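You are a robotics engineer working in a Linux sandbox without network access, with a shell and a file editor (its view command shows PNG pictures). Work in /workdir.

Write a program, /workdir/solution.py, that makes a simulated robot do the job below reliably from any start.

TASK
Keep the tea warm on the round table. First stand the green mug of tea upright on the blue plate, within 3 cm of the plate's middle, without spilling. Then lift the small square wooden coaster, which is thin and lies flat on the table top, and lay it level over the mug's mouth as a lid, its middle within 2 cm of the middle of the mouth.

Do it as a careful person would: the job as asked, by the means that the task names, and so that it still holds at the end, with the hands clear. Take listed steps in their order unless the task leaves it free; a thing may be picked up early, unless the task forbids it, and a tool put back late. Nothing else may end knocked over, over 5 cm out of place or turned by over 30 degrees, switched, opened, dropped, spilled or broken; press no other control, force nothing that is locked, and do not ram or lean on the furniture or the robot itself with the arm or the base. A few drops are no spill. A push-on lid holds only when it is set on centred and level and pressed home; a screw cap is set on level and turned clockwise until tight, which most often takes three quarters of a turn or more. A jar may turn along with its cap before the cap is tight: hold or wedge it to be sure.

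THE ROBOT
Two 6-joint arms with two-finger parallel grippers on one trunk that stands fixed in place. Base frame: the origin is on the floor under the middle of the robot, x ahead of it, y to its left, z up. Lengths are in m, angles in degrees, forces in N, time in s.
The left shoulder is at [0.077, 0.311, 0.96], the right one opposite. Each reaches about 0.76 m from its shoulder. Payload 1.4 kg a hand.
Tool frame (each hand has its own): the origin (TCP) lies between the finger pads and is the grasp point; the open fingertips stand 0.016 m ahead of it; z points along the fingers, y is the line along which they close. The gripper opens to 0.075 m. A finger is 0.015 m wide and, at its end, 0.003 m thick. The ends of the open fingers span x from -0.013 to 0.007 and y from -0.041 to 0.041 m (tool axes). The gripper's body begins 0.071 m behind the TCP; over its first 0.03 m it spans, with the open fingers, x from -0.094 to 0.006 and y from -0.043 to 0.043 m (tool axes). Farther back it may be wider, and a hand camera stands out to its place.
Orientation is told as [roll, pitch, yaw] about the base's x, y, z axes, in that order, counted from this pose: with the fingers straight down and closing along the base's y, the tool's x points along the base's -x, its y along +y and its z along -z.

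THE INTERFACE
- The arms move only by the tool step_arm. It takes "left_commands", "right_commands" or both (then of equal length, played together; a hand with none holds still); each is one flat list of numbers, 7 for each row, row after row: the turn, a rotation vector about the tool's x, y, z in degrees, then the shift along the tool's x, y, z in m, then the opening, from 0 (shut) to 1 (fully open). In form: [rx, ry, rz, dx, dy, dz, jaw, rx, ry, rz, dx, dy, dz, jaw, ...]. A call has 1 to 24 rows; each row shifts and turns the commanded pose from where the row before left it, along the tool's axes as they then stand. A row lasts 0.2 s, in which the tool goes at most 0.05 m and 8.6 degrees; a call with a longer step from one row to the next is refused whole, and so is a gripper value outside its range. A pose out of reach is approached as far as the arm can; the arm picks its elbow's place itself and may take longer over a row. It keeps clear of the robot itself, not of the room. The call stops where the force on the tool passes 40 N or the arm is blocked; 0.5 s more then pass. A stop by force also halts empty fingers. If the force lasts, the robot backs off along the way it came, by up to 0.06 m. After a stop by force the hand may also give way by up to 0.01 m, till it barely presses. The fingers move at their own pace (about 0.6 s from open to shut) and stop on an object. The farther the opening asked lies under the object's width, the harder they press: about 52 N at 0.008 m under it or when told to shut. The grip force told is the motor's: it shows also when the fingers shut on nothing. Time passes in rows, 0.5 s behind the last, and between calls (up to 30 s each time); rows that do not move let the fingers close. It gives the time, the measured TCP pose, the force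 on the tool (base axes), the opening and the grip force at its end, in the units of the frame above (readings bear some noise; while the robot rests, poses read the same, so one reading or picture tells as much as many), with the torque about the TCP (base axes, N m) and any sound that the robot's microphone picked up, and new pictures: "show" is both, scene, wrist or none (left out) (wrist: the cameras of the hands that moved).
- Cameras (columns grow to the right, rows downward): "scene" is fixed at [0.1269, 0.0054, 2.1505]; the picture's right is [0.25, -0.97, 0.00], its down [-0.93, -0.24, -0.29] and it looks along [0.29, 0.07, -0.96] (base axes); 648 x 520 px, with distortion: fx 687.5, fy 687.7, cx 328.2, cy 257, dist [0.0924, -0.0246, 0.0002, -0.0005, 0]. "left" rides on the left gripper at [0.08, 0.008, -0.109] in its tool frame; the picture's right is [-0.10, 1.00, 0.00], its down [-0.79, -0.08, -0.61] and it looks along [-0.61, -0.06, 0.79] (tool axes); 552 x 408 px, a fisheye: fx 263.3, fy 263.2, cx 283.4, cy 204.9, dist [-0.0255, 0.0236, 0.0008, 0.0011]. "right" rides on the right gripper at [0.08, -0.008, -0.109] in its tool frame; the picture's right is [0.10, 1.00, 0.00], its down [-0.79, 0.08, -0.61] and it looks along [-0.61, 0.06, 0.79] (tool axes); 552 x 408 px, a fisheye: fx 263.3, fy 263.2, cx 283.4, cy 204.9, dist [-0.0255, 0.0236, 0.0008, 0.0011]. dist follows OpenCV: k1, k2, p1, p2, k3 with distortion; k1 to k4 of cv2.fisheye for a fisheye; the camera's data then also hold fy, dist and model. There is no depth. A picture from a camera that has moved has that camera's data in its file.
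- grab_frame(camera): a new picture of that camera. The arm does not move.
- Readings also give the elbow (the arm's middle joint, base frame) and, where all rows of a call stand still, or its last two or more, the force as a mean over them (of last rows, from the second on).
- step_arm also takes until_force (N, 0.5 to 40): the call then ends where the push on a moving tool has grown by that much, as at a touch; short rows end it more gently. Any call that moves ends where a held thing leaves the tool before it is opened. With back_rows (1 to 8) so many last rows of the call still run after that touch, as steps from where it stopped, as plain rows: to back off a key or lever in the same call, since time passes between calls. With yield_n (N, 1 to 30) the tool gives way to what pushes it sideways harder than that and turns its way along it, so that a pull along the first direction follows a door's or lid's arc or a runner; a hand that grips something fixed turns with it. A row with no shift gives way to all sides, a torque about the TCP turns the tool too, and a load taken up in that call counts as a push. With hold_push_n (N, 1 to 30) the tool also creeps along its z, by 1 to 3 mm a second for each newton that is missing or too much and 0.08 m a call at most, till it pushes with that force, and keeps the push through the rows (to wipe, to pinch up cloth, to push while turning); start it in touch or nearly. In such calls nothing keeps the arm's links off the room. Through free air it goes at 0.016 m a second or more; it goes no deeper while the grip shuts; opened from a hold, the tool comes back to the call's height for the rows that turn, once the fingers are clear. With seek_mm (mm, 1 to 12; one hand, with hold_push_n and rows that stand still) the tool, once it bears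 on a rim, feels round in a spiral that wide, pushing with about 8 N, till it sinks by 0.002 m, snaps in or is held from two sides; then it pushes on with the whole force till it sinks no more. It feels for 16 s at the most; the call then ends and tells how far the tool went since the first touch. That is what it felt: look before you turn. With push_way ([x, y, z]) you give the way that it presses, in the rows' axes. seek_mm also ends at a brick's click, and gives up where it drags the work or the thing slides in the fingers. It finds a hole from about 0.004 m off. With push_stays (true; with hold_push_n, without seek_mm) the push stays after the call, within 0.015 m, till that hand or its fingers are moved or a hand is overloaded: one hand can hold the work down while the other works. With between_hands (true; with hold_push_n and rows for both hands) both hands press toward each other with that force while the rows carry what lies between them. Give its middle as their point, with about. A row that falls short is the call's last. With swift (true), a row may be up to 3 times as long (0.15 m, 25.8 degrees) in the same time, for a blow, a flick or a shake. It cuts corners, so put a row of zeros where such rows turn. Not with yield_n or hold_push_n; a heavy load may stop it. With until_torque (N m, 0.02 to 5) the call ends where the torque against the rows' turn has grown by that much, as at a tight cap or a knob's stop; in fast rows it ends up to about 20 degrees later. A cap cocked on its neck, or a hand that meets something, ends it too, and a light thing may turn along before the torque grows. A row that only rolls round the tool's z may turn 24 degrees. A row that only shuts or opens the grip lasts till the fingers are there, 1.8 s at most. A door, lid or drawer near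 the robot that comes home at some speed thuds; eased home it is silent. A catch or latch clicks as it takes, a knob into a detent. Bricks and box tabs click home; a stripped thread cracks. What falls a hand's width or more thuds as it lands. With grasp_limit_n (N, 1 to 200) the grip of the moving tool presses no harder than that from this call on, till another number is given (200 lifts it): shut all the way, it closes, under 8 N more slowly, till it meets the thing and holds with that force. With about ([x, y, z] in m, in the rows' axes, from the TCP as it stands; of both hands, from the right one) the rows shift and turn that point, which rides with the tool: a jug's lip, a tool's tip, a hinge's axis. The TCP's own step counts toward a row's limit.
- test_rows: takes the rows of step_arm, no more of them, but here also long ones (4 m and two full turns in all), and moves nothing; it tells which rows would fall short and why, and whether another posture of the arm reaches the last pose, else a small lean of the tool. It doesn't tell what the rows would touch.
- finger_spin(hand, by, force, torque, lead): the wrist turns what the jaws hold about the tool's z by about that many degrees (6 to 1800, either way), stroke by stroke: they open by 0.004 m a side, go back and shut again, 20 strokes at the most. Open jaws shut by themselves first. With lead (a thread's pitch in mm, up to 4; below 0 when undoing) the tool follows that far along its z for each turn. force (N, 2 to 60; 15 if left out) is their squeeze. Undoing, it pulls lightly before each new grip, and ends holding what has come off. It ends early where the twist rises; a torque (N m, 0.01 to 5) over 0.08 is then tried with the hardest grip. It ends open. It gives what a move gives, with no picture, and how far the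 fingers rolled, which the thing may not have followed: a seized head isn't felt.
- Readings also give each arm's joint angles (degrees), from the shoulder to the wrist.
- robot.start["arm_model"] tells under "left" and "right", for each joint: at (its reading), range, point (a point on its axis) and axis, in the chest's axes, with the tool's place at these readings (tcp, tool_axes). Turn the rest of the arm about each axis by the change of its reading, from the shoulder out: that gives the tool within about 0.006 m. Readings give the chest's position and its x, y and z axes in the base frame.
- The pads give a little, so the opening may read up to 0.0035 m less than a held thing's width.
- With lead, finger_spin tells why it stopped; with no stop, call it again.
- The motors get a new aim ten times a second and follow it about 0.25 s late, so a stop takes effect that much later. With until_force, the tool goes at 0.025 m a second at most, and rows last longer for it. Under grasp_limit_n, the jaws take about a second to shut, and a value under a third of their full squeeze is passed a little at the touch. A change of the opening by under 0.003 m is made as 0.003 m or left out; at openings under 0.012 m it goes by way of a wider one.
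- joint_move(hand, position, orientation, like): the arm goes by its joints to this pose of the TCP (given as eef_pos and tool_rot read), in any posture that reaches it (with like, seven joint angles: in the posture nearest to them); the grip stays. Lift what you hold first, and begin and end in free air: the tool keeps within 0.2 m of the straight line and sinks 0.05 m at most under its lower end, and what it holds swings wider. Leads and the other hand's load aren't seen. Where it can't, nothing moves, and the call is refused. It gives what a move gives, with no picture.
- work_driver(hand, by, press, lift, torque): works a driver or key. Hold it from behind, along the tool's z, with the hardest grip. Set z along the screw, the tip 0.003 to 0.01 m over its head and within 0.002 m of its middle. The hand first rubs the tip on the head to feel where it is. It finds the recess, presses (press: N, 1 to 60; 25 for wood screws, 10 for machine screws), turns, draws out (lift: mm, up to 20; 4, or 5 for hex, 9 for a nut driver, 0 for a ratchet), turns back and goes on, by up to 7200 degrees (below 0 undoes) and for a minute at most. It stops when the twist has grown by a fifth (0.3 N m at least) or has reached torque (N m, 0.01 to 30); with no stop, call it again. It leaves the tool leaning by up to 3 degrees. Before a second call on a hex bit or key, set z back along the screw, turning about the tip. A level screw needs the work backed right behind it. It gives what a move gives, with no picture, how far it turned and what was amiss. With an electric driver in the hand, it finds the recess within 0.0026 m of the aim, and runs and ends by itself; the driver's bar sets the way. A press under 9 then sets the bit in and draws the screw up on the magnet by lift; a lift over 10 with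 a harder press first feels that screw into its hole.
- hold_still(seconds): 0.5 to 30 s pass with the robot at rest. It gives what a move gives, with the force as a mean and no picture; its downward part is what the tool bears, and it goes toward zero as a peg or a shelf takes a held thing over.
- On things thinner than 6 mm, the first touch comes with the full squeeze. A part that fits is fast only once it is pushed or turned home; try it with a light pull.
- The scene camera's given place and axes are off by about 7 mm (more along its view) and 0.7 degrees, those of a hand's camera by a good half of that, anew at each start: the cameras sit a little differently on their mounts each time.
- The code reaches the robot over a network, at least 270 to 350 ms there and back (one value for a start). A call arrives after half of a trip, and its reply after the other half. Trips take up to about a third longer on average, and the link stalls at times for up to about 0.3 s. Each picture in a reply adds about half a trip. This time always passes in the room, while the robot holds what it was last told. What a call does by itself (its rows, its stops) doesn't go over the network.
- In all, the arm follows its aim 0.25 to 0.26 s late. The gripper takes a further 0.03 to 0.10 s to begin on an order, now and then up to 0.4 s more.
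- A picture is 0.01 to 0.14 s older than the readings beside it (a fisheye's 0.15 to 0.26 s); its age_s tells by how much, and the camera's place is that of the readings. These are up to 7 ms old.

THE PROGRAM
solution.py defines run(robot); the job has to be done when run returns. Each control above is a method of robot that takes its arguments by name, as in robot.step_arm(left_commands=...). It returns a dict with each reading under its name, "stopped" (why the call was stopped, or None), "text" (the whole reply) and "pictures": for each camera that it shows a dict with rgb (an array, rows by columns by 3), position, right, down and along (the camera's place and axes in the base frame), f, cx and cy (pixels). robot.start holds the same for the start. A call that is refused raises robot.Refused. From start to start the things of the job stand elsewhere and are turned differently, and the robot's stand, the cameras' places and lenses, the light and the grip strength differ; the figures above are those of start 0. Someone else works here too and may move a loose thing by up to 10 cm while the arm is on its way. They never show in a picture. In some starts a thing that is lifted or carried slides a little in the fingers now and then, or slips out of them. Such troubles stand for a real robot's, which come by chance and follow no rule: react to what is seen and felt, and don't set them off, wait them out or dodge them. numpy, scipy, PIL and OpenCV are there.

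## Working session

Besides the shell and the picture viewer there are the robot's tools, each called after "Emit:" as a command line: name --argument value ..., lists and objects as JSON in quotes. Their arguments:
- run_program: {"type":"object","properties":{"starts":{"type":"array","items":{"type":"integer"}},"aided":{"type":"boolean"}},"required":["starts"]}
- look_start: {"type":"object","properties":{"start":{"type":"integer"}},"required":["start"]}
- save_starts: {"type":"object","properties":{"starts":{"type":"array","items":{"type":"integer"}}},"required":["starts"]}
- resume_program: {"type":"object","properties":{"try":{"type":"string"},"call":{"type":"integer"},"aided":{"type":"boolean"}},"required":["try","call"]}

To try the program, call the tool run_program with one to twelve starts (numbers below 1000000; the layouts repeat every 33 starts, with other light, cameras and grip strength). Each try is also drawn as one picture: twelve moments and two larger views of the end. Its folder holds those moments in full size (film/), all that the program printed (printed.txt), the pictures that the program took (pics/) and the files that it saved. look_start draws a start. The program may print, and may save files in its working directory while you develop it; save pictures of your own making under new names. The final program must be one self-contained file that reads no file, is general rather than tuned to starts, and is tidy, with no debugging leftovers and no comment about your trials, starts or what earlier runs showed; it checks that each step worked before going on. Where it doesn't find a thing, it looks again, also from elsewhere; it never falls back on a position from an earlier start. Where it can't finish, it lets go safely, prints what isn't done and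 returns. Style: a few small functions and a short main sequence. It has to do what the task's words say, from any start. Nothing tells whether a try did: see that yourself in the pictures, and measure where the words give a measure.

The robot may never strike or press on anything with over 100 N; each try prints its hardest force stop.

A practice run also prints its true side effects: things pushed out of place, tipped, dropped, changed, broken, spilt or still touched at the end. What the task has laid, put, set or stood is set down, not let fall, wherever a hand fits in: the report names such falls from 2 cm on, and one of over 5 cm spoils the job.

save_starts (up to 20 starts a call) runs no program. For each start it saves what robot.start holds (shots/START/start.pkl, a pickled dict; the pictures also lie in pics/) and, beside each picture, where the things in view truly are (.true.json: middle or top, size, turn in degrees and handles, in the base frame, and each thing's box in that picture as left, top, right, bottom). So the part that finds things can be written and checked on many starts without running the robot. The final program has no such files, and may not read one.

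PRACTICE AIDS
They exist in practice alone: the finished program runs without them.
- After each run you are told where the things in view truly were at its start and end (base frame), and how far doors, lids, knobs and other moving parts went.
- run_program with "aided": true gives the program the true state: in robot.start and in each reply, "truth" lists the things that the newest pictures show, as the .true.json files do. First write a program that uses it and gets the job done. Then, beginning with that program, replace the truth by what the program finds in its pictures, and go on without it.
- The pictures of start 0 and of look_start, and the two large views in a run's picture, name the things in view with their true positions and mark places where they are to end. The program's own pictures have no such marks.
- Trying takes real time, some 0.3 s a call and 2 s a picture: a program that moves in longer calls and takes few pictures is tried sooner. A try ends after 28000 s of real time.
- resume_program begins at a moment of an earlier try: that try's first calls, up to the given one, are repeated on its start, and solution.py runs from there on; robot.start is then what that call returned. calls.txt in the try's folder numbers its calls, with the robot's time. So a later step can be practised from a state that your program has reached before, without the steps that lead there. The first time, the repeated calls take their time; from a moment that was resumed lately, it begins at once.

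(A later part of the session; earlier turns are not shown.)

```bash
cd /workdir; cat src/d_scene.py src/e_plan.py
```

```text
# ---------------------------------------------------------------- the things on the table

NEAR, FAR = (14, 9, 6, 4, 3, 3), (40, 28, 18, 12, 8, 5, 3, 3)


def shows(support, share=0.4):
    agreeing, in_view = support
    return agreeing > max(8, share * in_view)


def belies(support):
    agreeing, in_view = support
    return in_view > 12 and agreeing < 0.3 * in_view


def refit(view, name, guess, spread):
    """The best fit of one thing near a guess, and its support."""
    fits = [fit(view, {name: guess}, {name: spread}, reaches) for reaches in (NEAR, FAR)]
    poses, support = max(fits, key=lambda result: result[1][name])
    return poses[name], support[name]


class Scene:
    """Where the things stand. The fixed camera sets the frame; the hands are placed in it by their cameras."""

    def __init__(self, robot):
        self.robot, self.hands = robot, [Hand(robot, side) for side in ('left', 'right')]
        self.things, self.camera, self.lidded = {}, None, False

    def __getitem__(self, name):
        return self.things[name]

    @property
    def carrier(self):
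        return next((hand for hand in self.hands if hand.held), None)

    @property
    def held(self):
        return self.carrier and self.carrier.held

    @property
    def plated(self):
        return 'mug' in self.things and self.held != 'mug' and span(self['mug'].p - self['plate'].p) < 0.018

    def inset(self, points):
        """How far inside the table's edge."""
        return TABLE_RADIUS - span(points - self['table'].p)

    def view(self):
        view = View(self.robot.grab_frame(camera='scene')['pictures']['scene'])
        view.pose = self.camera or view.pose
        return view

    def find_table(self, view):
        guess = search(view, 'table', TABLE_TOP, lambda places: places[..., 0] > TABLE_RADIUS + 0.15)
        poses, support = fit(view, {'table': guess}, {'camera': doubt(up=0.01), 'table': doubt(0.02)}, (12, 8, 5, 3))
        if not shows(support['table']):
            raise Setback("the table isn't found")
        self.things['table'] = poses['table']
        self.camera = view.pose = poses['camera']

    def find(self, view, name, near=None):
        """Look for a thing all over the table, or about a place and at its height; True if it is found."""
        def allowed(places):
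            if near is not None:
                return span(places - near) < 0.04
            return (self.inset(places) > 0) & (self.inset(places) < TABLE_RADIUS - TRAY_RADIUS)

        guess = search(view, name, TABLE_TOP if near is None else near[2], allowed)
        if name == 'mug' and span(guess.p - self['plate'].p) < PLATE_RADIUS:
            guess += Z * PLATE_FLOOR
        poses, support = fit(view, {name: guess}, {name: doubt(0.01, twist=5 * (name == 'coaster'))}, (6, 4, 3, 3))
        found = shows(support[name], 0.55 if name == 'coaster' else 0.4)
        if found:
            self.things[name] = with_handle(view, poses[name]) if name == 'mug' else poses[name]
        return found

    def survey(self):
        """Find all that is not in a hand: with the fixed camera, or else with the hands' cameras.

        An arm that holds something may hide the rest, which is then checked as the hand goes on.
        """
        view = self.view()
        if 'table' not in self.things:
            self.find_table(view)
        mouth_hidden = 'mug' in self.things and not self.held and not self.find(view, 'mug')
        self.lidded = mouth_hidden and self.find(view, 'coaster', self['mug'].p + Z * MUG_HEIGHT)
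        for name in ('plate',) if self.lidded else ('plate', 'mug', 'coaster'):
            if name == self.held or self.find(view, name):
                continue
            others = (self.look(hand, 'table') for hand in self.hands if not hand.held)
            if not any(self.find(other, name) for other in others) and not self.held:
                raise Setback(f"the {name} isn't found")
        if self.lidded:
            self.look(min(self.hands, key=lambda hand: span(hand.pose.p - self['mug'].p)), 'plate', loose='mug')

    def look(self, hand, anchor, loose=None):
        """Find where the hand truly is, counted from the anchor thing; the loose thing is placed anew."""
        view = hand.view()
        if hand.held:
            self.things[hand.held] = hand.pose @ hand.grip
        doubts = {name: doubt(0.003, twist=2 * (name == 'coaster')) for name in self.things if name != hand.held}
        doubts[anchor][:2] = 0
        if loose:
            doubts[loose] = doubt(0.015, twist=8 * (loose == 'coaster'))
        target, screen, clear = loose or anchor, hand.held or self.lidded and 'coaster', view.clear
        if screen and screen != target:
            view.clear = clear * (1 - view.cover(self[screen].place(np.vstack(body(screen)))))
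        fits = [fit(view, self.things, {**doubts, 'camera': doubt(0.005, 0.005, 1, 1) * wide}, reaches, hand.pose.p)
                for wide, reaches in ((1, NEAR), (3, FAR))]
        poses, support = max(fits, key=lambda result: sum(np.sqrt(agreeing) for agreeing, _ in result[1].values()))
        around = sum(agreeing for name, (agreeing, _) in support.items() if name != target or name == 'table')
        if around < 15 or target != 'table' and belies(support[target]):
            raise Setback(f"the {hand.side} hand doesn't see the {target} where it was")
        hand.seen_at(poses['camera'])
        view.pose, view.clear = poses['camera'], clear
        if loose:
            self.things[loose] = poses[loose]
        if hand.held:
            self.things[hand.held] = self.held_mug(hand, view) if hand.held == 'mug' else self.held_coaster(hand)
            hand.grip = hand.pose.inverse() @ self[hand.held]
        return view

    def find_lean(self, hand):
        """A mug that has slipped may lean on the plate's rim: try some slants under its mouth."""
        view, mug = self.look(hand, 'table'), self['mug']
        mouth = mug.place(Z * MUG_HEIGHT)
        slants = turn(np.cross(Z, level(bearing(mouth - self['plate'].p))), np.array([-12, 0, 12, 24]) * DEG)
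        guesses = Pose(mouth + Z * 0.004, slants @ mug.R) @ Pose(-Z * MUG_HEIGHT)
        fits = [refit(view, 'mug', guess, doubt(0.005, 0.005, 5)) for guess in guesses]
        mug, support = max(fits, key=lambda result: result[1])
        if shows(support) and span(mug.R[:, 2]) > 4 * DEG:
            self.things['mug'] = mug

    def held_mug(self, hand, view):
        """Where the mug hangs now. If it fits far better so, it has swung about the finger pads."""
        hung = hand.pose @ Pose(np.zeros(3), turn(Y, np.array([0, -15, 15]) * DEG)) @ hand.grip
        fits = [refit(view, 'mug', guess, doubt(0.005, 0.005, 4)) for guess in hung]
        mug, support = fits[np.argmax([agreeing for _, (agreeing, _) in fits] * np.array([1.25, 1, 1]))]
        return mug if shows(support) else hung[0]

    def held_coaster(self, hand):
        """Where the coaster is now, by the fixed camera: the hand's own has it edge-on."""
        view, self.things['coaster'] = self.view(), hand.pose @ hand.grip
        coaster, support = refit(view, 'coaster', self['coaster'], doubt(0.01, twist=8))
        if shows(support):
            return coaster
        self.find(view, 'coaster', self['coaster'].p)
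        return self['coaster']

    def room(self, points, ignore=()):
        """How far these points are from the nearest obstacle, each taken as an upright cylinder."""
        ignore = {*ignore, self.held, 'handle' if self.held == 'mug' else None}
        posts = {'table': ('table', Z * 0, TABLE_RADIUS),
                 'tray': ('table', Z * TRAY_HEIGHT, TRAY_RADIUS),
                 'plate': ('plate', Z * PLATE_RIM, PLATE_RADIUS),
                 'mug': ('mug', Z * MUG_HEIGHT, MUG_RADIUS),
                 'handle': ('mug', vector(0.06, 0, 0.077), 0.016),
                 'coaster': ('coaster', Z * COASTER_THICK, COASTER_HALF * np.sqrt(2))}
        tops = [(self[name].place(top), radius)
                for post, (name, top, radius) in posts.items() if name in self.things and post not in ignore]
        gaps = [np.maximum(span(points - top) - radius, points[..., 2] - top[2]) for top, radius in tops]
        return np.min([0.55 - abs(points[..., 1]), *gaps], axis=0)

    def comfort(self, hand, poses, opening=GRIP_OPENING, ignore=()):
        """How well these tool poses suit the arm's joints and the room about the hand: 1 is ample, 0 is none."""
        middles, radii, gaps = hull(opening)
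        room = self.room(poses.each().place(middles), ('coaster', *ignore))
        ease = hand.ease(poses)
        return np.minimum(ease, ((room - radii) / gaps).min(-1) + 0.05 * ease)


# ---------------------------------------------------------------- planning

HEADINGS = np.arange(-180, 180, 5) * DEG
WALL_DIPS, PRESS_DIPS = np.arange(24, 59, 2) * DEG, np.arange(42, 71, 2) * DEG
PINCH_DIPS, LID_DIPS = np.arange(0, 17, 4) * DEG, np.arange(0, 7, 2) * DEG
FIRMNESS = (WALL_DIPS[:, None, None] - 15 * DEG) / (25 * DEG)
PAD, PAD_FROM_MIDDLE = np.array([-0.0015, 0, 0.009]), 0.053
CLEARANCE, BESIDE_PLATE = 0.012, PLATE_RADIUS + 2 * MUG_RADIUS


def wall_grips():
    """The mug in tool axes, for each dip, when its left or right wall is pinched well above the tea."""
    dip = WALL_DIPS[:, None]
    slant = FINGER_WIDTH * np.sin(dip)
    depth = np.minimum(0.033, (0.042 - slant) * np.tan(dip))
    end = vector((depth / np.tan(dip) - slant) / 2, [0.035, -0.035], MUG_HEIGHT - depth)
    return (Pose(end, attitude(0, dip)) @ Pose(-FINGER_END)).inverse()


def corner_grip(heading, roll):
    """The coaster in tool axes when level fingers pinch its corner; heading 0 runs along its diagonal."""
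    pad = vector(1, 1, 0) * PAD_FROM_MIDDLE / np.sqrt(2) + Z * COASTER_THICK / 2
    return (Pose(pad, attitude(225 * DEG + heading, 0, roll)) @ Pose(-PAD)).inverse()


def over(place, grip, slant=np.eye(3)):
    """Tool poses, one for each heading, that have the gripped thing at this place: upright, or at this slant."""
    return Pose(place, slant @ turn(Z, HEADINGS)) @ grip.inverse().each()


def wrist_yaw(hand, poses):
    return abs(hand.joints(poses)[0][..., 4])


def mug_comfort(scene, hand, poses, ignore=('mug', 'handle')):
    return np.minimum(scene.comfort(hand, poses, ignore=ignore), hand.ease(poses + Z * 0.025))


def plate_middle(scene):
    return scene['plate'].p + Z * PLATE_FLOOR


def delivery(scene, hand):
    """How well the hand could stand the mug on the plate with each grip; steeper fingers hold it more firmly."""
    comfort = mug_comfort(scene, hand, over(plate_middle(scene), wall_grips()))
    return np.minimum(comfort.max(-1, keepdims=True), FIRMNESS)


def plan_mug(scene, hands):
    """The hand and its pose to take the mug; if no hand reaches both mug and plate well, one to bring it nearer."""
    mug = scene['mug']
    poses = over(mug.p, wall_grips(), mug.R)
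    dry = (poses.place(FINGER_END) - mug.place(Z * TEA_LEVEL))[..., 2] / 0.005
    take = np.minimum([mug_comfort(scene, hand, poses, ['mug']) for hand in hands], np.minimum(dry, FIRMNESS))
    both = np.minimum(take, [delivery(scene, hand) for hand in hands])
    best = max(delivery(scene, hand).max() for hand in scene.hands)
    scores = both if both.max() > min(0.8, best - 0.2) else take
    turned = np.array([wrist_yaw(hand, poses) for hand in hands])
    side, *choice = peak(np.minimum(scores, 1.5) + 0.3 * WALL_DIPS[:, None, None] - 0.5 * turned)
    if scores[(side, *choice)] < 0:
        raise Setback('the mug or the plate is out of reach')
    return hands[side], poses[tuple(choice)]


def plan_handover(scene, hand):
    """A free place near the plate from which the mug can be brought on."""
    ring = scene['plate'].p + np.vstack([circle(BESIDE_PLATE + more, 24) for more in (0, 0.03)])
    free = ((scene.inset(ring) > 0.065) & (span(ring - scene['table'].p) > TRAY_RADIUS + 0.09)
            & (span(ring - scene['coaster'].p) > 0.14))
    if not free.any():
        raise Setback('there is no free place for the mug')
    both = hand, max(scene.hands, key=lambda other: delivery(scene, other).max())
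    comfort = np.min([mug_comfort(scene, h, over(ring[free, None], hand.grip)).max(-1) for h in both], axis=0)
    return ring[free][np.argmax(np.minimum(comfort, 1.5) - 2 * span(ring[free] - scene['mug'].p))]


def plan_mug_place(scene, hand):
    """Where the held mug goes: on the plate, unless another grip or hand would reach that far better."""
    poses = over(plate_middle(scene), hand.grip)
    best = max(delivery(scene, other).max() for other in scene.hands)
    if mug_comfort(scene, hand, poses).max() < min(0.3, best - 0.4):
        poses = over(plan_handover(scene, hand), hand.grip)
    comfort = np.minimum(mug_comfort(scene, hand, poses), 1.5)
    return poses[np.argmax(comfort - 0.6 * wrist_yaw(hand, poses))] @ hand.grip


def plan_carry(scene, start, goal):
    """The legs of the mug's way: up, on to the plate's side, and over its rim. All are low, so a fall is short."""
    way, twist = start.p - goal.p, bearing(goal.R.T @ start.R[:, 0])
    left = np.r_[1, np.arange(0, max(span(way) - 0.005, 0.01), 0.02)[::-1] / span(way)]
    places = goal.p + np.outer(left, way)
    apart = span(places - scene['plate'].p)
    under = np.interp(apart, (0, 0.05, BESIDE_PLATE - 0.02, BESIDE_PLATE - 0.005), (PLATE_FLOOR, PLATE_RIM, PLATE_RIM, 0))
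    places[:, 2] = TABLE_TOP + under + CLEARANCE
    poses = Pose(places, np.array([start.R, *goal.R @ turn(Z, left[1:] * twist)]))
    rise = np.argmax(under > 0)
    return [poses[leg] for leg in np.split(np.arange(len(left)), [1, rise] if rise > 2 else [1])]


def lid_grip(grip):
    """The point of the held coaster that goes over the mug's axis: a little aside, to let the lower finger in."""
    tip = grip.inverse().place(finger(1, 0)[[0, 2]])
    nearest = tip[span(tip).argmin()]
    aside = np.clip(MUG_RADIUS + 0.009 - span(nearest), 0, 0.009)
    return grip @ Pose(-aside * level(bearing(nearest)))


def dipped(poses, point, dips):
    """Level tool poses with the fingers tipped down about this point of the tool, once for each dip."""
    pivots = poses.place(point)
    return Pose(pivots, turn(np.cross(Z, poses.R[..., 2]), dips)) @ (poses + -pivots)


def lid_poses(scene, hand, grip):
    """Tool poses that have the held coaster on the mug's rim, and how well they suit."""
    poses = dipped(over(scene['mug'].p + Z * MUG_HEIGHT, lid_grip(grip)), PAD + Z * 0.09, LID_DIPS)
    comfort = np.minimum(scene.comfort(hand, poses), hand.ease(poses + (Z * 0.04 - poses.R[..., 2] * 0.03)))
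    return poses, np.minimum(comfort, 1.2) + 0.02 * comfort - 5 * LID_DIPS[:, None]


def pinch_poses(scene, hand, grip, coasters):
    """Tool poses that pinch the corners of these coaster poses, and how well they suit."""
    corners = coasters.each() @ Pose(np.zeros(3), turn(Z, np.arange(4) * 90 * DEG))
    poses = dipped(corners @ grip.inverse(), PAD, PINCH_DIPS)
    back = poses + -0.045 * poses.R[..., 2]
    comfort = np.min([scene.comfort(hand, poses), hand.ease(back), hand.ease(back + Z * 0.08)], axis=0)
    return poses, np.minimum(comfort, 1.5) - abs(PINCH_DIPS - 8 * DEG)[:, None, None]


def pinch_ways(scene):
    """All ways to hold the coaster by a corner, with how well each could lay it on the mug."""
    grips = [corner_grip(heading * DEG, roll * DEG) for heading in np.arange(-75, 76, 7.5) for roll in (90, -90)]
    ways = [(hand, grip, lid_poses(scene, hand, grip)[1].max()) for hand in scene.hands for grip in grips]
    return [way for way in ways if way[2] > 0]


def plan_pinch(scene):
    """The hand, its pose and its grip to pinch the coaster as it lies, or None if it has to be slid first."""
    best = 0.5, None
    for hand, grip, lay in pinch_ways(scene):
        poses, comfort = pinch_poses(scene, hand, grip, scene['coaster'][None])
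        score = min(comfort.max(), lay + 0.3) + 0.1 * (comfort.max() + lay)
        if score > best[0]:
            dip, _, corner = peak(comfort)
            best = score, (hand, poses[dip, 0, corner], poses[0, 0, corner].inverse() @ scene['coaster'])
    return best[1]


def plan_edge(scene):
    """The place on the table's edge to slide the coaster to."""
    coaster, plate = scene['coaster'], scene['plate'].p
    outward = level(np.arange(130, 231, 2) * DEG)
    corner = abs(outward @ coaster.R).sum(-1) / np.sqrt(2)
    inset = np.clip(PAD_FROM_MIDDLE * corner - 0.023, 0.015, 0.026)
    places = scene['table'].p + outward * (TABLE_RADIUS - inset)[:, None]
    pinches = [np.minimum(pinch_poses(scene, hand, grip, Pose(places, coaster.R))[1].max((0, 2)), lay + 0.3)
               for hand, grip, lay in pinch_ways(scene)]
    passing = span(np.linspace(coaster.p, places, 12)[2:] - plate).min(0) - min(0.135, span(coaster.p - plate) - 0.01)
    clear = np.minimum(passing / 0.02, (span(places - plate) - 0.16) / 0.015)
    scores = np.minimum(np.max([0 * clear, *pinches], axis=0), clear.clip(max=1.3))
    best = np.argmax(scores - 2 * span(places - coaster.p))
    if scores[best] < 0.3:
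        raise Setback("no place on the table's edge suits the coaster")
    return places[best]


def plan_press(scene, hands, edge):
    """The hand and its first pose to slide the coaster with a fingertip, and the place to slide it to.

    Only a steep finger takes the coaster along, so one that lies far off is first drawn nearer by a corner.
    """
    coaster = scene['coaster'].p
    way, inward = level(bearing(edge - coaster)), level(bearing(scene['table'].p - edge))
    corner = max(0.75 * body('coaster')[0] @ scene['coaster'].R.T, key=way.dot)
    goals, offsets = np.array([edge, coaster + 0.06 * way]), np.array([0.008 * inward, corner])
    ends = np.array([coaster + offsets, goals + offsets]) + Z * COASTER_THICK
    poses = Pose(ends[:, :, None, None], attitude(HEADINGS, PRESS_DIPS[:, None])) @ Pose(-FINGER_END)
    comfort = np.array([scene.comfort(hand, poses + Z * 0.01, 0).min(0) for hand in hands])
    scores = np.minimum(comfort, ramp(PRESS_DIPS[:, None], 35 * DEG, 60 * DEG))
    scores[:, 1] -= 0.2 if span(edge - coaster) > 0.12 else np.inf
    turned = np.array([wrist_yaw(hand, poses).max(0) for hand in hands])
    side, stage, *choice = peak(scores - 0.3 * turned - 0.1 * PRESS_DIPS[:, None])
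    if comfort[(side, stage, *choice)] < 0.1:
        raise Setback('the coaster is out of reach')
    return hands[side], poses[(0, stage, *choice)], goals[stage]
```

```bash
cd /workdir; cat src/f_steps.py; cat dev/hooks.py; cat build.sh
```

```text
# ---------------------------------------------------------------- the steps

LOOKOUTS = ((0.33, 0.43, 1.03, 20, 58), (0.38, 0.37, 1.08, 35, 55), (0.30, 0.47, 0.99, 35, 55))
PRESS = 5.0


def station(hand, x, y, z, heading, dip):
    """A pose on the hand's own side, the fingers turned inward and down by so many degrees."""
    return Pose(vector(x, y * hand.outward, z), attitude(-heading * hand.outward * DEG, dip * DEG))


def aback(pose, up=Z):
    """The way to withdraw from a pose: half upward, half back along the fingers."""
    return up - pose.R[:, 2]


def travel(scene, hand, goal):
    """Swing to a pose, as high over the things as they call for."""
    middles, radii, _ = hull(hand.opening)
    if hand.held:
        corners = hand.grip.place(body(hand.held)[0])
        middles, radii = np.vstack([middles, corners]), np.r_[radii, np.zeros(len(corners))]
    ends = Pose(np.array([hand.pose.p, goal.p, goal.p]), np.array([hand.pose.R, goal.R, goal.R]))
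    for height in np.arange(TABLE_TOP, TABLE_TOP + 0.26, 0.02):
        stops = ends + np.outer(np.maximum(height - ends.p[:, 2], 0) * [1, 1, 0], Z)
        path = hand.forward(np.linspace(*hand.wanted(stops[:2]), 30)) + hand.error.p
        if (scene.room(path.each().place(middles)) - radii).min() > 0.03:
            break
    hand.trim, hand.load = np.zeros(6), hand.weight
    hand.drive(stops, 0.04, learn=False)


def calibrate(scene, hand):
    """Find how the camera sits on the hand, from the open fingers seen against the table."""
    travel(scene, hand, station(hand, 0.46, 0.22, 1.0, 15, 76))
    view = hand.picture()
    view.pose = hand.mount
    doubts = {'fingers': doubt(), 'camera': doubt(0.004, 0.004, 0.25, 0.25)}
    poses, support = fit(view, {'fingers': Pose(np.zeros(3))}, doubts, NEAR)
    if shows(support['fingers']):
        hand.mount = poses['camera']


def approach(scene, hand, goal, anchor, tolerance, pace=0.02):
    """Bring the hand, or what it holds, toward a pose and tell the miss; with an anchor, look after each move."""
    for moves_left in range(5, -1, -1):
        rest = goal.inverse() @ (hand.pose @ hand.grip if hand.held else hand.pose)
        miss = max(np.linalg.norm(rest.p), 0.1 * np.linalg.norm(rotvec(rest.R)))
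        if miss < tolerance or not moves_left:
            return miss
        hand.move(goal @ hand.grip.inverse() if hand.held else goal, pace)
        if anchor:
            scene.look(hand, anchor)


def steer(scene, hand, goal, anchor, tolerance, pace=0.02):
    """Approach a pose that has to be reached."""
    miss = approach(scene, hand, goal, anchor, tolerance, pace)
    if miss > 2 * tolerance:
        raise Setback(f'the {hand.side} hand stays {miss * 1000:.0f} mm off its goal')


def pinch(hand, name, grip, thickest):
    """Shut the fingers, make sure that the thing is between them, and take its weight."""
    hand.open(0)
    if not 0.001 < hand.gap < thickest:
        raise Setback(f'the fingers have missed the {name}')
    hand.relax()
    hand.held, hand.grip, hand.taken_at = name, grip, hand.reading
    hand.bear(hand.weight)


def lower(hand, drop):
    """Go down gently until the held thing rests."""
    hand.move(hand.pose + -Z * (drop + (0 if hand.load else 0.004)), 0.006, learn=False)
    if hand.load:
        hand.bear(0.0)
    hand.way_out = 0.035 * aback(hand.pose) if hand.held == 'mug' else -0.06 * hand.pose.R[:, 2]


def let_go(hand):
    way_out, hand.way_out, hand.held = hand.way_out, None, None
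    hand.relax()
    if hand.gap > 0.001:
        hand.open(GRIP_OPENING)
    hand.move(hand.goal + way_out, 0.015, learn=False)


def set_down(scene, hand, height, anchor):
    """Lower the held thing till it is seen to rest at this height or sinks no more, and let go."""
    def air():
        thing = scene[hand.held]
        return thing.p[2] - height - (MUG_FOOT * span(thing.R[:, 2]) if hand.held == 'mug' else 0)

    for _ in range(3):
        drop = air()
        lower(hand, drop)
        scene.look(hand, anchor)
        if not 0.005 < air() < drop - 0.002:
            break
    let_go(hand)


def put_back(scene):
    """Return the held thing to where it was taken."""
    hand = scene.carrier
    place = hand.true(hand.taken_at)
    travel(scene, hand, place + 0.035 * aback(place))
    hand.move(place + Z * 0.012, 0.01)
    lower(hand, hand.pose.p[2] - place.p[2])
    let_go(hand)


def take_mug(scene):
    """Go over the mug, plan again with what the hand sees from there, and pinch the mug's wall."""
    hand, grasp = plan_mug(scene, scene.hands)
    hand.opening = GRIP_OPENING
    travel(scene, hand, grasp + 0.06 * aback(grasp))
    if span(scene['mug'].p - scene['plate'].p) < BESIDE_PLATE:
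        scene.find_lean(hand)
    scene.look(hand, 'mug')
    hand, grasp = plan_mug(scene, [hand])
    way_up = aback(grasp, scene['mug'].R[:, 2])
    travel(scene, hand, grasp + 0.045 * way_up)
    scene.look(hand, 'mug')
    hand.way_out = 0.035 * way_up
    steer(scene, hand, grasp + 0.028 * way_up, 'mug', 0.007)
    steer(scene, hand, grasp, 'mug', 0.004)
    pinch(hand, 'mug', grasp.inverse() @ scene['mug'], 0.02)
    return hand


def move_mug(scene):
    """Carry the mug, with halts to check on it. If it slides or strays, set it down to be taken anew."""
    hand = scene.carrier or take_mug(scene)
    firm = hand.gap - 0.0015
    for leg in plan_carry(scene, hand.pose @ hand.grip, plan_mug_place(scene, hand)):
        hand.drive(leg @ hand.grip.inverse(), 0.021)
        scene.look(hand, 'plate')
        if hand.gap < firm or approach(scene, hand, leg[-1], 'plate', 0.006) > 0.015 or hand.gap < firm:
            break
    on_plate = span(scene['mug'].p - scene['plate'].p) < PLATE_RADIUS
    set_down(scene, hand, TABLE_TOP + PLATE_FLOOR * on_plate, 'plate')


def draw(scene, hand, goal):
    """Draw the pressed coaster to the goal in ever shorter strokes; the fingertip must stay over the table."""
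    for _ in range(12):
        tip, rest = hand.pose.place(FINGER_END), goal - scene['coaster'].p
        if span(rest) < 0.012 and abs(scene.inset(scene['coaster'].p) - scene.inset(goal)) < 0.003:
            return
        stroke = rest * min(0.8, 0.06 / span(rest))
        if abs(scene['coaster'].inverse().place(tip)).max() > COASTER_HALF or scene.inset(tip + stroke) < 0.01:
            raise Setback("the coaster doesn't follow the finger")
        hand.move(hand.goal + stroke, 0.012, learn=False)
        scene.things['coaster'] += (hand.pose.place(FINGER_END) - tip) * [1, 1, 0]
        scene.look(hand, 'table', loose='coaster')


def slide_coaster(scene):
    """Press on the coaster with a fingertip and draw it toward the table's edge, and part way over it."""
    edge = plan_edge(scene)
    hand, touch, goal = plan_press(scene, scene.hands, edge)
    hand.opening = 0
    travel(scene, hand, touch + 0.055 * aback(touch))
    scene.look(hand, 'coaster')
    hand, touch, goal = plan_press(scene, [hand], edge)
    hand.way_out = 0.035 * aback(touch)
    steer(scene, hand, touch + 0.014 * aback(touch), 'coaster', 0.006)
    hand.move(touch, 0.01, learn=False)
    hand.bear(-PRESS)
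    draw(scene, hand, goal)
    let_go(hand)


def take_coaster(scene):
    hand, grasp, grip = plan_pinch(scene)
    back = -0.04 * grasp.R[:, 2]
    hand.opening = GRIP_OPENING
    travel(scene, hand, grasp + back + Z * 0.1)
    scene.look(hand, 'coaster')
    hand.way_out = back
    steer(scene, hand, grasp + back + Z * 0.05, 'coaster', 0.006)
    steer(scene, hand, grasp + back + Z * 0.002, None, 0.005)
    steer(scene, hand, grasp + Z * 0.002, None, 0.003, 0.01)
    pinch(hand, 'coaster', grip, 0.012)
    hand.move(hand.goal + Z * 0.035, 0.01)
    hand.move(hand.goal + (Z * 0.015 - back * [1, 1, 0]), 0.015)
    scene.look(hand, 'table')
    return hand


def lay_lid(scene):
    hand = scene.carrier or take_coaster(scene)
    poses, comfort = lid_poses(scene, hand, hand.grip)
    rest = poses[peak(comfort)]
    travel(scene, hand, rest + Z * 0.05)
    scene.look(hand, 'mug')
    goal = rest @ hand.grip
    steer(scene, hand, goal + Z * 0.03, 'mug', 0.008)
    steer(scene, hand, goal + Z * CLEARANCE, 'mug', 0.004)
    set_down(scene, hand, goal.p[2], 'mug')


def withdraw(scene, lookout):
    """Clear the view: empty hands go off the table, a full one back over where it took its thing."""
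    for hand in scene.hands:
        if hand.way_out is not None and not hand.held:
            let_go(hand)
        goal = hand.true(hand.taken_at + 0.035 * aback(hand.taken_at)) if hand.held else station(hand, *lookout)
        if np.linalg.norm(goal.p - hand.goal.p) > 0.001:
            travel(scene, hand, goal)


def next_step(scene):
    """What is to be done next, or None when the job is done."""
    if not scene.plated:
        if scene.lidded:
            raise Setback('the mug has its lid on but stands off the middle of the plate')
        return put_back if scene.held == 'coaster' else move_mug
    if scene.lidded and span(scene['coaster'].p - scene['mug'].p) < 0.017:
        return None
    if scene.held or plan_pinch(scene):
        return lay_lid
    if scene.lidded:
        raise Setback("the lid lies off the middle and can't be taken again")
    return slide_coaster


def give_up(scene):
    if scene.held:
        with suppress(Setback, scene.robot.Refused):
            put_back(scene)
    with suppress(Setback, scene.robot.Refused):
        withdraw(scene, LOOKOUTS[0])
    print('Not done:', 'the lid on the mug.' if scene.plated else 'the mug on the plate, and the lid on the mug.')


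def run(robot):
    scene, setbacks = Scene(robot), 0
    for hand in scene.hands:
        with suppress(Setback, robot.Refused):
            calibrate(scene, hand)
    for _ in range(24):
        try:
            withdraw(scene, LOOKOUTS[setbacks // 2 % len(LOOKOUTS)])
            scene.survey()
            step = put_back if scene.held and setbacks > 2 else next_step(scene)
            if step is None:
                print('Done: the mug stands on the plate with the coaster on it as a lid.')
                return
            step(scene)
            setbacks = 0
        except (Setback, robot.Refused) as trouble:
            setbacks += 1
            print('Setback:', trouble)
    give_up(scene)


# ================= development hooks
import pickle, time, traceback
np.set_printoptions(precision=1, suppress=True, linewidth=200)
LOG, COUNT, MOVES = [], {}, []
import builtins
_dev = open('dev.txt', 'w')
def print(*a, **k):
    builtins.print(*a, file=_dev, flush=True)
    if str(a[0]).startswith(('Setback', 'Not done')): builtins.print(*a)


class Proxy:
    def __init__(s, robot):
        s.r, s.n, s.start, s.Refused, s.last = robot, 0, robot.start, robot.Refused, robot.start
        s.truth = {t['name']: t for t in robot.start.get('truth', [])}

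    def __getattr__(s, name):
        def call(**kw):
            s.n += 1
            r = getattr(s.r, name)(**kw)
            if 'time' in r: s.last = r
            for l in r.get('text', '').split('\n'):
                if 'out of reach' in l: print('      !!', s.n, l[:400])
            s.truth.update({t['name']: t for t in r.get('truth', [])})
            for cam, p in (r.get('pictures') or {}).items():
                p['file'] = '%03d_%s' % (s.n, cam); p['k'] = COUNT[cam] = COUNT.get(cam, 0) + 1
            return r
        return call


def P(p): return (np.array(p.p), np.array(p.R))
def mm(v): return np.round(np.array(v) * 1000).astype(int)


_fit = fit
def fit(view, poses, doubts, reaches, pivot=None):
    out, sup = _fit(view, poses, doubts, reaches, pivot)
    LOG.append(dict(lens={k: v for k, v in view.lens.items() if k != 'rgb'}, cam=P(view.pose), clear=np.packbits(view.clear > 0.5),
                    poses={n: P(p) for n, p in poses.items()}, doubts=doubts, reaches=reaches, pivot=pivot,
                    out={n: P(p) for n, p in out.items()}, sup=sup, ctx=dict(CTX)))
    return out, sup


CTX = {}
_look = Scene.look
def look(s, hand, anchor, loose=None):
    n = len(LOG); before = hand.error
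    CTX.update(side=hand.side, anchor=anchor, held=hand.held, gap=hand.gap, mount=P(hand.mount))
    try:
        return _look(s, hand, anchor, loose)
    finally:
        fs = LOG[n:]
        if fs:
            fs[0]['reading'] = P(hand.reading); fs[0]['truth'] = dict(s.robot.truth)
        miss = hand.pose.p - hand.goal.p
        print('   look', fs and fs[0]['lens']['file'], anchor, 'err', mm(hand.error.p), rotvec(hand.error.R) / DEG, 'chg', mm(hand.error.p - before.p), 'miss', mm(miss), rotvec(hand.pose.R @ hand.goal.R.T) / DEG,
              '|'.join(' '.join('%s%d/%d' % (k[0], *v) for k, v in f['sup'].items()) for f in fs),
              ('held %s tilt %s grip %s' % (mm(s[hand.held].p), s[hand.held].R[:2, 2] / DEG, mm(hand.grip.p)) if hand.held else ''),
              ('inset %.1f' % (1000 * s.inset(s[loose].p)) if loose else ''))
        CTX.clear()
Scene.look = look

_play = Hand.play
def play(s, aims=(), pace=0.03, rest=0, show='none'):
    a0, m0 = s.aim, s.joints(s.reading)[0]
    try:
        _play(s, aims, pace, rest, show)
    finally:
        MOVES.append(dict(n=s.robot.n, side=s.side, a0=a0, m0=m0, a1=s.aim, m1=s.joints(s.reading)[0], load=s.load, brace=s.bracing(s.aim), pace=pace, aims=np.array(aims), held=s.held, who=traceback.extract_stack()[-3].name))
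        if show == 'none':
            r = s.reply; st = [f.name for f in traceback.extract_stack()[:-1]]
            print('%3d t%.0f' % (s.robot.n, r['time']), s.side[0], '/'.join(st[st.index('_run') + 1 if '_run' in st else -3:][-3:]), mm(s.pose.p), 'miss', mm(s.pose.p - s.goal.p), 'F', r[s.side + '_wrist_force'], 'gap %.4f' % s.gap, 'trim', s.trim / DEG, r['stopped'] or '', 'q', s.joints(s.reading)[0] / DEG,
                  *[l for l in r['text'].split('\n') if ':' not in l or not l.startswith(('time', 'left', 'right', 'chest'))])
Hand.play = play

_survey = Scene.survey
def survey(s):
    n = len(LOG)
    try:
        _survey(s)
    finally:
        print('SURVEY', {k: (mm(v.p).tolist(), round(float(bearing(v.R[:, 0]) / DEG))) for k, v in s.things.items()}, 'inset', 'coaster' in s.things and mm(s.inset(s['coaster'].p)),
              ' '.join('%s%d/%d' % (k[0], *v) for f in LOG[n:] for k, v in f['sup'].items()))
        if s.robot.truth: print('TRUTH', {k: (t.get('centre', t.get('top')), t.get('yaw'), t.get('tilt')) for k, t in s.robot.truth.items() if k in ('green mug', 'waffle plate', 'wooden coaster')})
Scene.survey = survey

_calibrate = calibrate
def calibrate(scene, hand):
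    m = hand.mount
    _calibrate(scene, hand)
    print('   CAL', hand.side, mm(hand.mount.p - m.p), rotvec(hand.mount.R @ m.R.T) / DEG, LOG[-1]['sup'])

_next_step = next_step
def next_step(scene):
    return None if MUG_ONLY and scene.plated else _next_step(scene)
MUG_ONLY = True

_find_lean = Scene.find_lean
def find_lean(s, hand):
    r = _find_lean(s, hand)
    print('NOTE lean', mm(s['mug'].p), s['mug'].R[:2, 2] / DEG, ' '.join('%d/%d' % f['sup']['mug'] for f in LOG[-4:]), 'true tilt', s.robot.truth.get('green mug', {}).get('tilt'))
    return r
Scene.find_lean = find_lean

_draw = draw
def draw(scene, hand, goal):
    print('NOTE press dip %.0f' % (-np.arcsin(hand.pose.R[2, 2]) / DEG))
    _draw(scene, hand, goal)

_pinch = pinch
def pinch(hand, name, grip, thickest):
    _pinch(hand, name, grip, thickest)
    if name == 'mug': print('NOTE dip %.0f gap %.4f' % (-np.arcsin(hand.pose.R[2, 2]) / DEG, hand.gap))

SCENE = []
_init = Scene.__init__
def init(s, robot):
    _init(s, robot); SCENE.append(s)
Scene.__init__ = init
DROP = {}
_drive = Hand.drive
def drive(s, goals, pace, learn=True):
    k = int(round(s.robot.start['left_eef_pos'][0] * 1e4))
    if s.held == 'mug' and k in DROP:
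        plate = SCENE[0]['plate'].p; end = (goals[-1] @ s.grip).p; now = (s.pose @ s.grip).p
        if span(end - plate) < 0.01 and span(now - plate) > 0.13:
            r = DROP.pop(k); part = 1 - r / span(now - plate)
            _drive(s, (s.pose + (end - now) * [1, 1, 0] * part)[None], pace)
            print('NOTE drop at', r)
            s.held = None; s.open(0.016); s.load = 0.0; s.relax(); s.opening = 0.04
            raise Setback('test drop')
    _drive(s, goals, pace, learn)
Hand.drive = drive

_run = run
def run(robot):
    t0 = time.process_time()
    try:
        _run(Proxy(robot))
    finally:
        print('cpu %.0f s' % (time.process_time() - t0))
        pickle.dump(MOVES, open('moves.pkl', 'wb'))
        pickle.dump(LOG, open('log.pkl', 'wb'))
#!/bin/bash
cd /workdir; cat src/[a-z]_*.py > solution.py; [ "$1" = final ] || cat dev/hooks.py >> solution.py; python3 -m py_compile solution.py && wc -l solution.py
```

```bash
cd /workdir; cat src/b_vision.py
```

```text
# ---------------------------------------------------------------- seeing

SHAPE_DOUBT = 0.0006


class View:
    """A picture with its lens, its camera's pose, and how well each pixel's colour suits each thing."""

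    def __init__(self, picture):
        self.lens = picture
        u, _, v = np.linalg.svd(np.array([picture['right'], picture['down'], picture['along']], float).T)
        self.pose = Pose(np.array(picture['position'], float), u @ v)
        self.rgb = cv2.GaussianBlur(np.float32(picture['rgb']), (0, 0), 0.6)
        self.clear = cv2.erode(np.float32(self.rgb.sum(-1) > 12), np.ones((3, 3)), borderValue=0)
        r, g, b = self.rgb.transpose(2, 0, 1) / (self.rgb.sum(-1) + 30)
        yellow = self.rgb[..., 1] - self.rgb[..., 2]
        yellow = yellow / max(np.percentile(yellow, 93), 20)
        self.colour = {
            'table': ramp(r - b, 0.04, 0.16),
            'plate': ramp(b - np.maximum(r, g), 0.04, 0.14),
            'mug': ramp(g - np.maximum(r, b), -0.02, 0.05) * ramp(g - b, 0.03, 0.09),
            'coaster': ramp(r - g, 0.02, 0.06) * ramp(g - b, 0, 0.04) * ramp(yellow + 3 * (g - b), 1.45, 0.85),
            'fingers': ramp(np.ptp([r, g, b], axis=0), 0.2, 0.08) * ramp(self.rgb.min(-1), 150, 120)}

    def pixels(self, points):
        lens, d = self.lens, self.lens['dist']
        x, y, z = np.moveaxis((points - self.pose.p) @ self.pose.R, -1, 0)
        if lens['model'] == 'fisheye':
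            r = np.hypot(x, y) + 1e-12
            angle = np.arctan2(r, z)
            scale = angle * np.polyval([*d[3::-1], 1], angle ** 2) / r
            x, y = x * scale, y * scale
        else:
            x, y = x / z, y / z
            r2 = np.minimum(x * x + y * y, 1.5)
            scale = np.polyval([d[4], d[1], d[0], 1], r2)
            x, y = (x * scale + 2 * d[2] * x * y + d[3] * (r2 + 2 * x * x),
                    y * scale + 2 * d[3] * x * y + d[2] * (r2 + 2 * y * y))
        return vector(lens['f'] * x + lens['cx'], lens['fy'] * y + lens['cy'])

    def cover(self, corners):
        """The part of the picture that a convex body covers, with a border."""
        between = np.linspace(corners, corners[:, None], 5)
        hull = cv2.convexHull(np.int32(self.pixels(between.reshape(-1, 3))))
        return cv2.polylines(cv2.fillConvexPoly(np.zeros_like(self.clear), hull, 1), [hull], True, 1, 5)


def sample(image, pixels):
    return cv2.remap(image, np.float32(pixels), None, cv2.INTER_LINEAR)


def hoop(radius, height, count):
    """Points round a circle and the steps from one to the next, anticlockwise."""
    points = circle(radius, count)
    return points + Z * height, np.cross(Z, points) * 2 * np.pi / count


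def silhouette(foot, head, eye, cuts=1):
    """Outline of the convex body between two level polygons, as seen from eye."""
    side = np.roll(foot, -1, 0) - foot
    facing = np.einsum('ij,ij->i', np.cross(side, head - foot), eye - foot) > 0
    points, steps = [], []
    for corners, face_seen in ((head, eye[2] > head[0, 2]), (foot, eye[2] < foot[0, 2])):
        step = (np.roll(corners, -1, 0) - corners) / cuts
        sense = np.where(facing != (corners is head), 1, -1)[:, None]
        for k in range(cuts):
            points.append((corners + step * (k + 0.5))[facing != face_seen])
            steps.append((step * sense)[facing != face_seen])
    for i in np.flatnonzero(facing != np.roll(facing, 1)):
        count = int(np.linalg.norm(head[i] - foot[i]) / 0.005) + 1
        step = (head[i] - foot[i]) / count
        points.append(foot[i] + step * (np.arange(count)[:, None] + 0.5))
        steps.append(np.tile(-step if facing[i] else step, (count, 1)))
    return np.vstack(points), np.vstack(steps)


def body(name):
    """The polygons at the foot and at the head of a thing."""
    if name == 'table':
        return circle(TABLE_RADIUS, 480) - Z * TABLE_SLAB, circle(TABLE_RADIUS, 480) - Z * 0.001
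    if name == 'mug':
        return circle(MUG_FOOT, 64) + Z * 0.002, circle(MUG_RADIUS, 64) + Z * (MUG_HEIGHT - 0.001)
    square = COASTER_HALF * np.array([[1, 1, 0], [-1, 1, 0], [-1, -1, 0], [1, -1, 0]])
    return square, square + Z * COASTER_THICK


def outlines(name, eye):
    """The lines of a thing that show from eye, in its own frame: (kind, points, steps)."""
    if name == 'table':
        inlay, steps = hoop(INLAY_RADIUS, 0, 480)
        plain = span(inlay - eye) < 5 * eye[2]
        edge, along = silhouette(*body(name), eye)
        rays = np.linspace(eye, edge, 20)
        free = ((span(rays) > TRAY_RADIUS) | (rays[..., 2] > TRAY_HEIGHT)).all(0)
        return [('edge', edge[free], along[free])] + [('stripe', inlay[plain], steps[plain])] * int(plain.any())
    if name == 'plate':
        return [('edge', *hoop(PLATE_RADIUS, PLATE_RIM, 100))] * int(eye[2] > PLATE_RIM + 0.015)
    if name == 'mug':
        mouth, steps = hoop(MOUTH_RADIUS, MUG_HEIGHT, 48)
        return ([('edge', mouth, -steps)] * int(eye[2] > MUG_HEIGHT + 0.02)
                + [('edge', *silhouette(*body(name), eye))] * int(eye[2] < 0.5))
    if name == 'coaster':
        return [('edge', *silhouette(*body(name), eye, 20))]
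    lines = [np.vstack(np.linspace(side[:-1], side[1:], 6, endpoint=False, axis=1))
             for side in (OPEN_FINGER[::-1], OPEN_FINGER * [1, -1, 1])]
    return [('edge', (line[1:] + line[:-1]) / 2, np.diff(line, axis=0)) for line in lines]


def nearest_edges(view, name, kind, pixels, normals, reach):
    """For each outline point: how far along its normal the picture has that line, and how surely."""
    offsets = np.arange(-reach - 3, reach + 3.1, 0.5)
    track = pixels[:, None] + normals[:, None] * offsets[:, None]
    rgb, own, clear, mug = (sample(image, track) for image in (view.rgb, view.colour[name], view.clear, view.colour['mug']))
    clear *= (mug < 0.5) | (name == 'mug')

    def at(values, k):
        return values[:, 6 + k:len(offsets) - 6 + k]

    if kind == 'stripe':
        pale = rgb[..., 1] + rgb[..., 2]
        score = 1.5 * (at(pale, 0) - np.maximum(at(pale, -6), at(pale, 6))) * at(own, -6) * at(own, 6)
    else:
        darker = ramp(at(rgb[..., 0], 4) / (at(rgb[..., 0], -4) + 1), 1.1, 1.4) * (name == 'coaster')
        score = np.linalg.norm(at(rgb, -2) - at(rgb, 2), axis=-1) * (at(own, -4) - at(own, 4) * (1 - darker))
    seen = at(clear, -5) * at(clear, 5) > 0.9
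    score = np.maximum(score, 0) * seen
    offsets = offsets[6:-6]
    best = np.argmax(score * np.exp(-0.5 * (offsets / reach) ** 2), axis=1)
    inner = np.clip(best, 1, len(offsets) - 2)
    a, b, c = (score[np.arange(len(best)), inner + k] for k in (-1, 0, 1))
    found = offsets[inner] + 0.25 * np.clip((c - a) / np.maximum(2 * b - a - c, 1e-6), -2, 2)
    return found, ramp(b, 6, 20) * (best == inner), seen[:, len(offsets) // 2]


def match(view, name, pose, reach):
    """Outline points of a thing, their pull on the picture (per m), misses, weights and shares in view.

    Pull and miss are in pixels, or in a coarser unit for what is so near that its shape is the greater doubt.
    """
    rows = [np.zeros((0, 9))]
    for kind, points, steps in outlines(name, pose.inverse().place(view.pose.p)):
        points, steps = pose.place(points), steps @ pose.R.T
        pixels = view.pixels(points)
        along = (view.pixels(points + steps * 0.01) - pixels) * 100
        length = np.linalg.norm(along, axis=1) + 1e-9
        normals = along[:, ::-1] * [-1, 1] / length[:, None]
        pull = ((view.pixels(points + 1e-5 * np.eye(3)[:, None]) - pixels) * normals).sum(-1).T / 1e-5
        unit = np.hypot(1, SHAPE_DOUBT * (name != 'fingers') * np.linalg.norm(pull, axis=1, keepdims=True))
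        miss, sure, seen = nearest_edges(view, name, kind, pixels, normals * unit, reach)
        share = np.minimum(length / 4, 1) * (np.linalg.norm(points - view.pose.p, axis=1) > 0.04)
        rows.append(np.column_stack([points, pull / unit, miss, sure * share, seen * share]))
    rows = np.vstack(rows)
    return rows[:, :3], rows[:, 3:6], rows[:, 6], rows[:, 7], rows[:, 8]


def nudged(pose, change, pivot):
    return Pose(pivot + change[:3], turn(change[3:])) @ (pose + -pivot)


def doubt(across=0.0, up=0.0, tilt=0.0, twist=0.0):
    """How far a pose may be off, in m and degrees."""
    return np.array([across, across, up, tilt * DEG, tilt * DEG, twist * DEG])


def fit(view, poses, doubts, reaches, pivot=None):
    """Move things and camera (which turns about pivot) until the outlines lie on the picture's edges.

    doubts names the things to be used, and 'camera' if it may move; reaches are in pixels, one a round.
    Returns the new poses and each thing's support: how many outline points agree, and how many are in view.
    """
    names = [name for name in doubts if name != 'camera']
    poses, given = {name: poses[name] for name in names}, view.pose
    spread = np.concatenate([doubts.get(name, doubt()) for name in ['camera'] + names])
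    pivot = view.pose.p if pivot is None else pivot
    moved = np.zeros(len(spread))
    for reach in reaches:
        matches = [match(view, name, poses[name], reach) for name in names]
        blocks = []
        for i, (name, (points, pull, *_)) in enumerate(zip(names, matches), 1):
            block = np.zeros((len(points), len(spread)))
            block[:, :6] = -np.hstack([pull, np.cross(points - pivot, pull)])
            block[:, 6 * i:6 * i + 6] = np.hstack([pull, np.cross(points - poses[name].p, pull)])
            blocks.append(block * spread)
        slope = np.vstack(blocks)
        miss, weight = (np.concatenate([m[k] for m in matches]) for k in (2, 3))
        step, blur = np.zeros(len(spread)), max(reach / 4, 1)
        for scale in np.geomspace(reach, blur, 6):
            trust = weight / (1 + ((miss - slope @ step) / scale) ** 2) ** 2 / (2 * blur) ** 2
            step = np.linalg.solve((slope.T * trust) @ slope + np.eye(len(spread)), slope.T @ (trust * miss) - moved)
        moved += step
        change = (step * spread).reshape(-1, 6)
        view.pose, pivot = nudged(view.pose, change[0], pivot), pivot + change[0, :3]
        poses = {name: nudged(poses[name], c, poses[name].p) for name, c in zip(names, change[1:])}
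    poses['camera'], view.pose = view.pose, given
    agree = [m[3][abs(m[2] - block @ step) < 1.5].sum() for m, block in zip(matches, blocks)]
    return poses, {name: (a, m[4].sum()) for name, a, m in zip(names, agree, matches)}


def search(view, name, height, allowed):
    """The pose, standing at this height, where the picture looks most like the thing."""
    cell = 0.0025
    places = vector(*np.mgrid[0.15:1.4:cell, -0.75:0.75:cell], height)
    size, lift, band = {'table': (TABLE_RADIUS, 0, 0.02),
                        'plate': (PLATE_RADIUS, PLATE_RIM, 0.015),
                        'mug': (MOUTH_RADIUS, MUG_HEIGHT, -0.006),
                        'coaster': (COASTER_HALF, COASTER_THICK, 0.012)}[name]
    image = sample(view.colour[name] - 0.5, view.pixels(places + Z * lift))
    half = int((size + 0.04) / cell)
    grid = vector(*np.mgrid[-half:half + 1, -half:half + 1], 0) * cell
    spins, scores = turn(Z, np.arange(0, 90, 6 if name == 'coaster' else 90) * DEG), []
    for spin in spins:
        outside = ((abs(grid @ spin).max(-1) if name == 'coaster' else span(grid)) - size) / band
        inner, outer = (outside > -1) & (outside <= 0), (outside > 0) & (outside < 1)
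        scores.append(cv2.filter2D(image, -1, inner / inner.sum() - outer / outer.sum(), borderType=cv2.BORDER_CONSTANT))
    spin, *place = peak(np.where(allowed(places), scores, -1))
    return Pose(places[tuple(place)], spins[spin])


def with_handle(view, mug):
    """The mug's pose with its x axis toward the handle; what lies in front of the wall tells nothing."""
    poses = Pose(mug.p, turn(Z, np.arange(0, 360, 3) * DEG))
    pixels = view.pixels(poses.each().place(HANDLE))
    unseen = sample(view.cover(mug.place(np.vstack(body('mug')))), pixels)
    green = ((sample(view.colour['mug'], pixels) - 0.3) * (1 - unseen)).sum(1)
    return poses[np.argmax(np.roll(green, 1) + green + np.roll(green, -1))]
```

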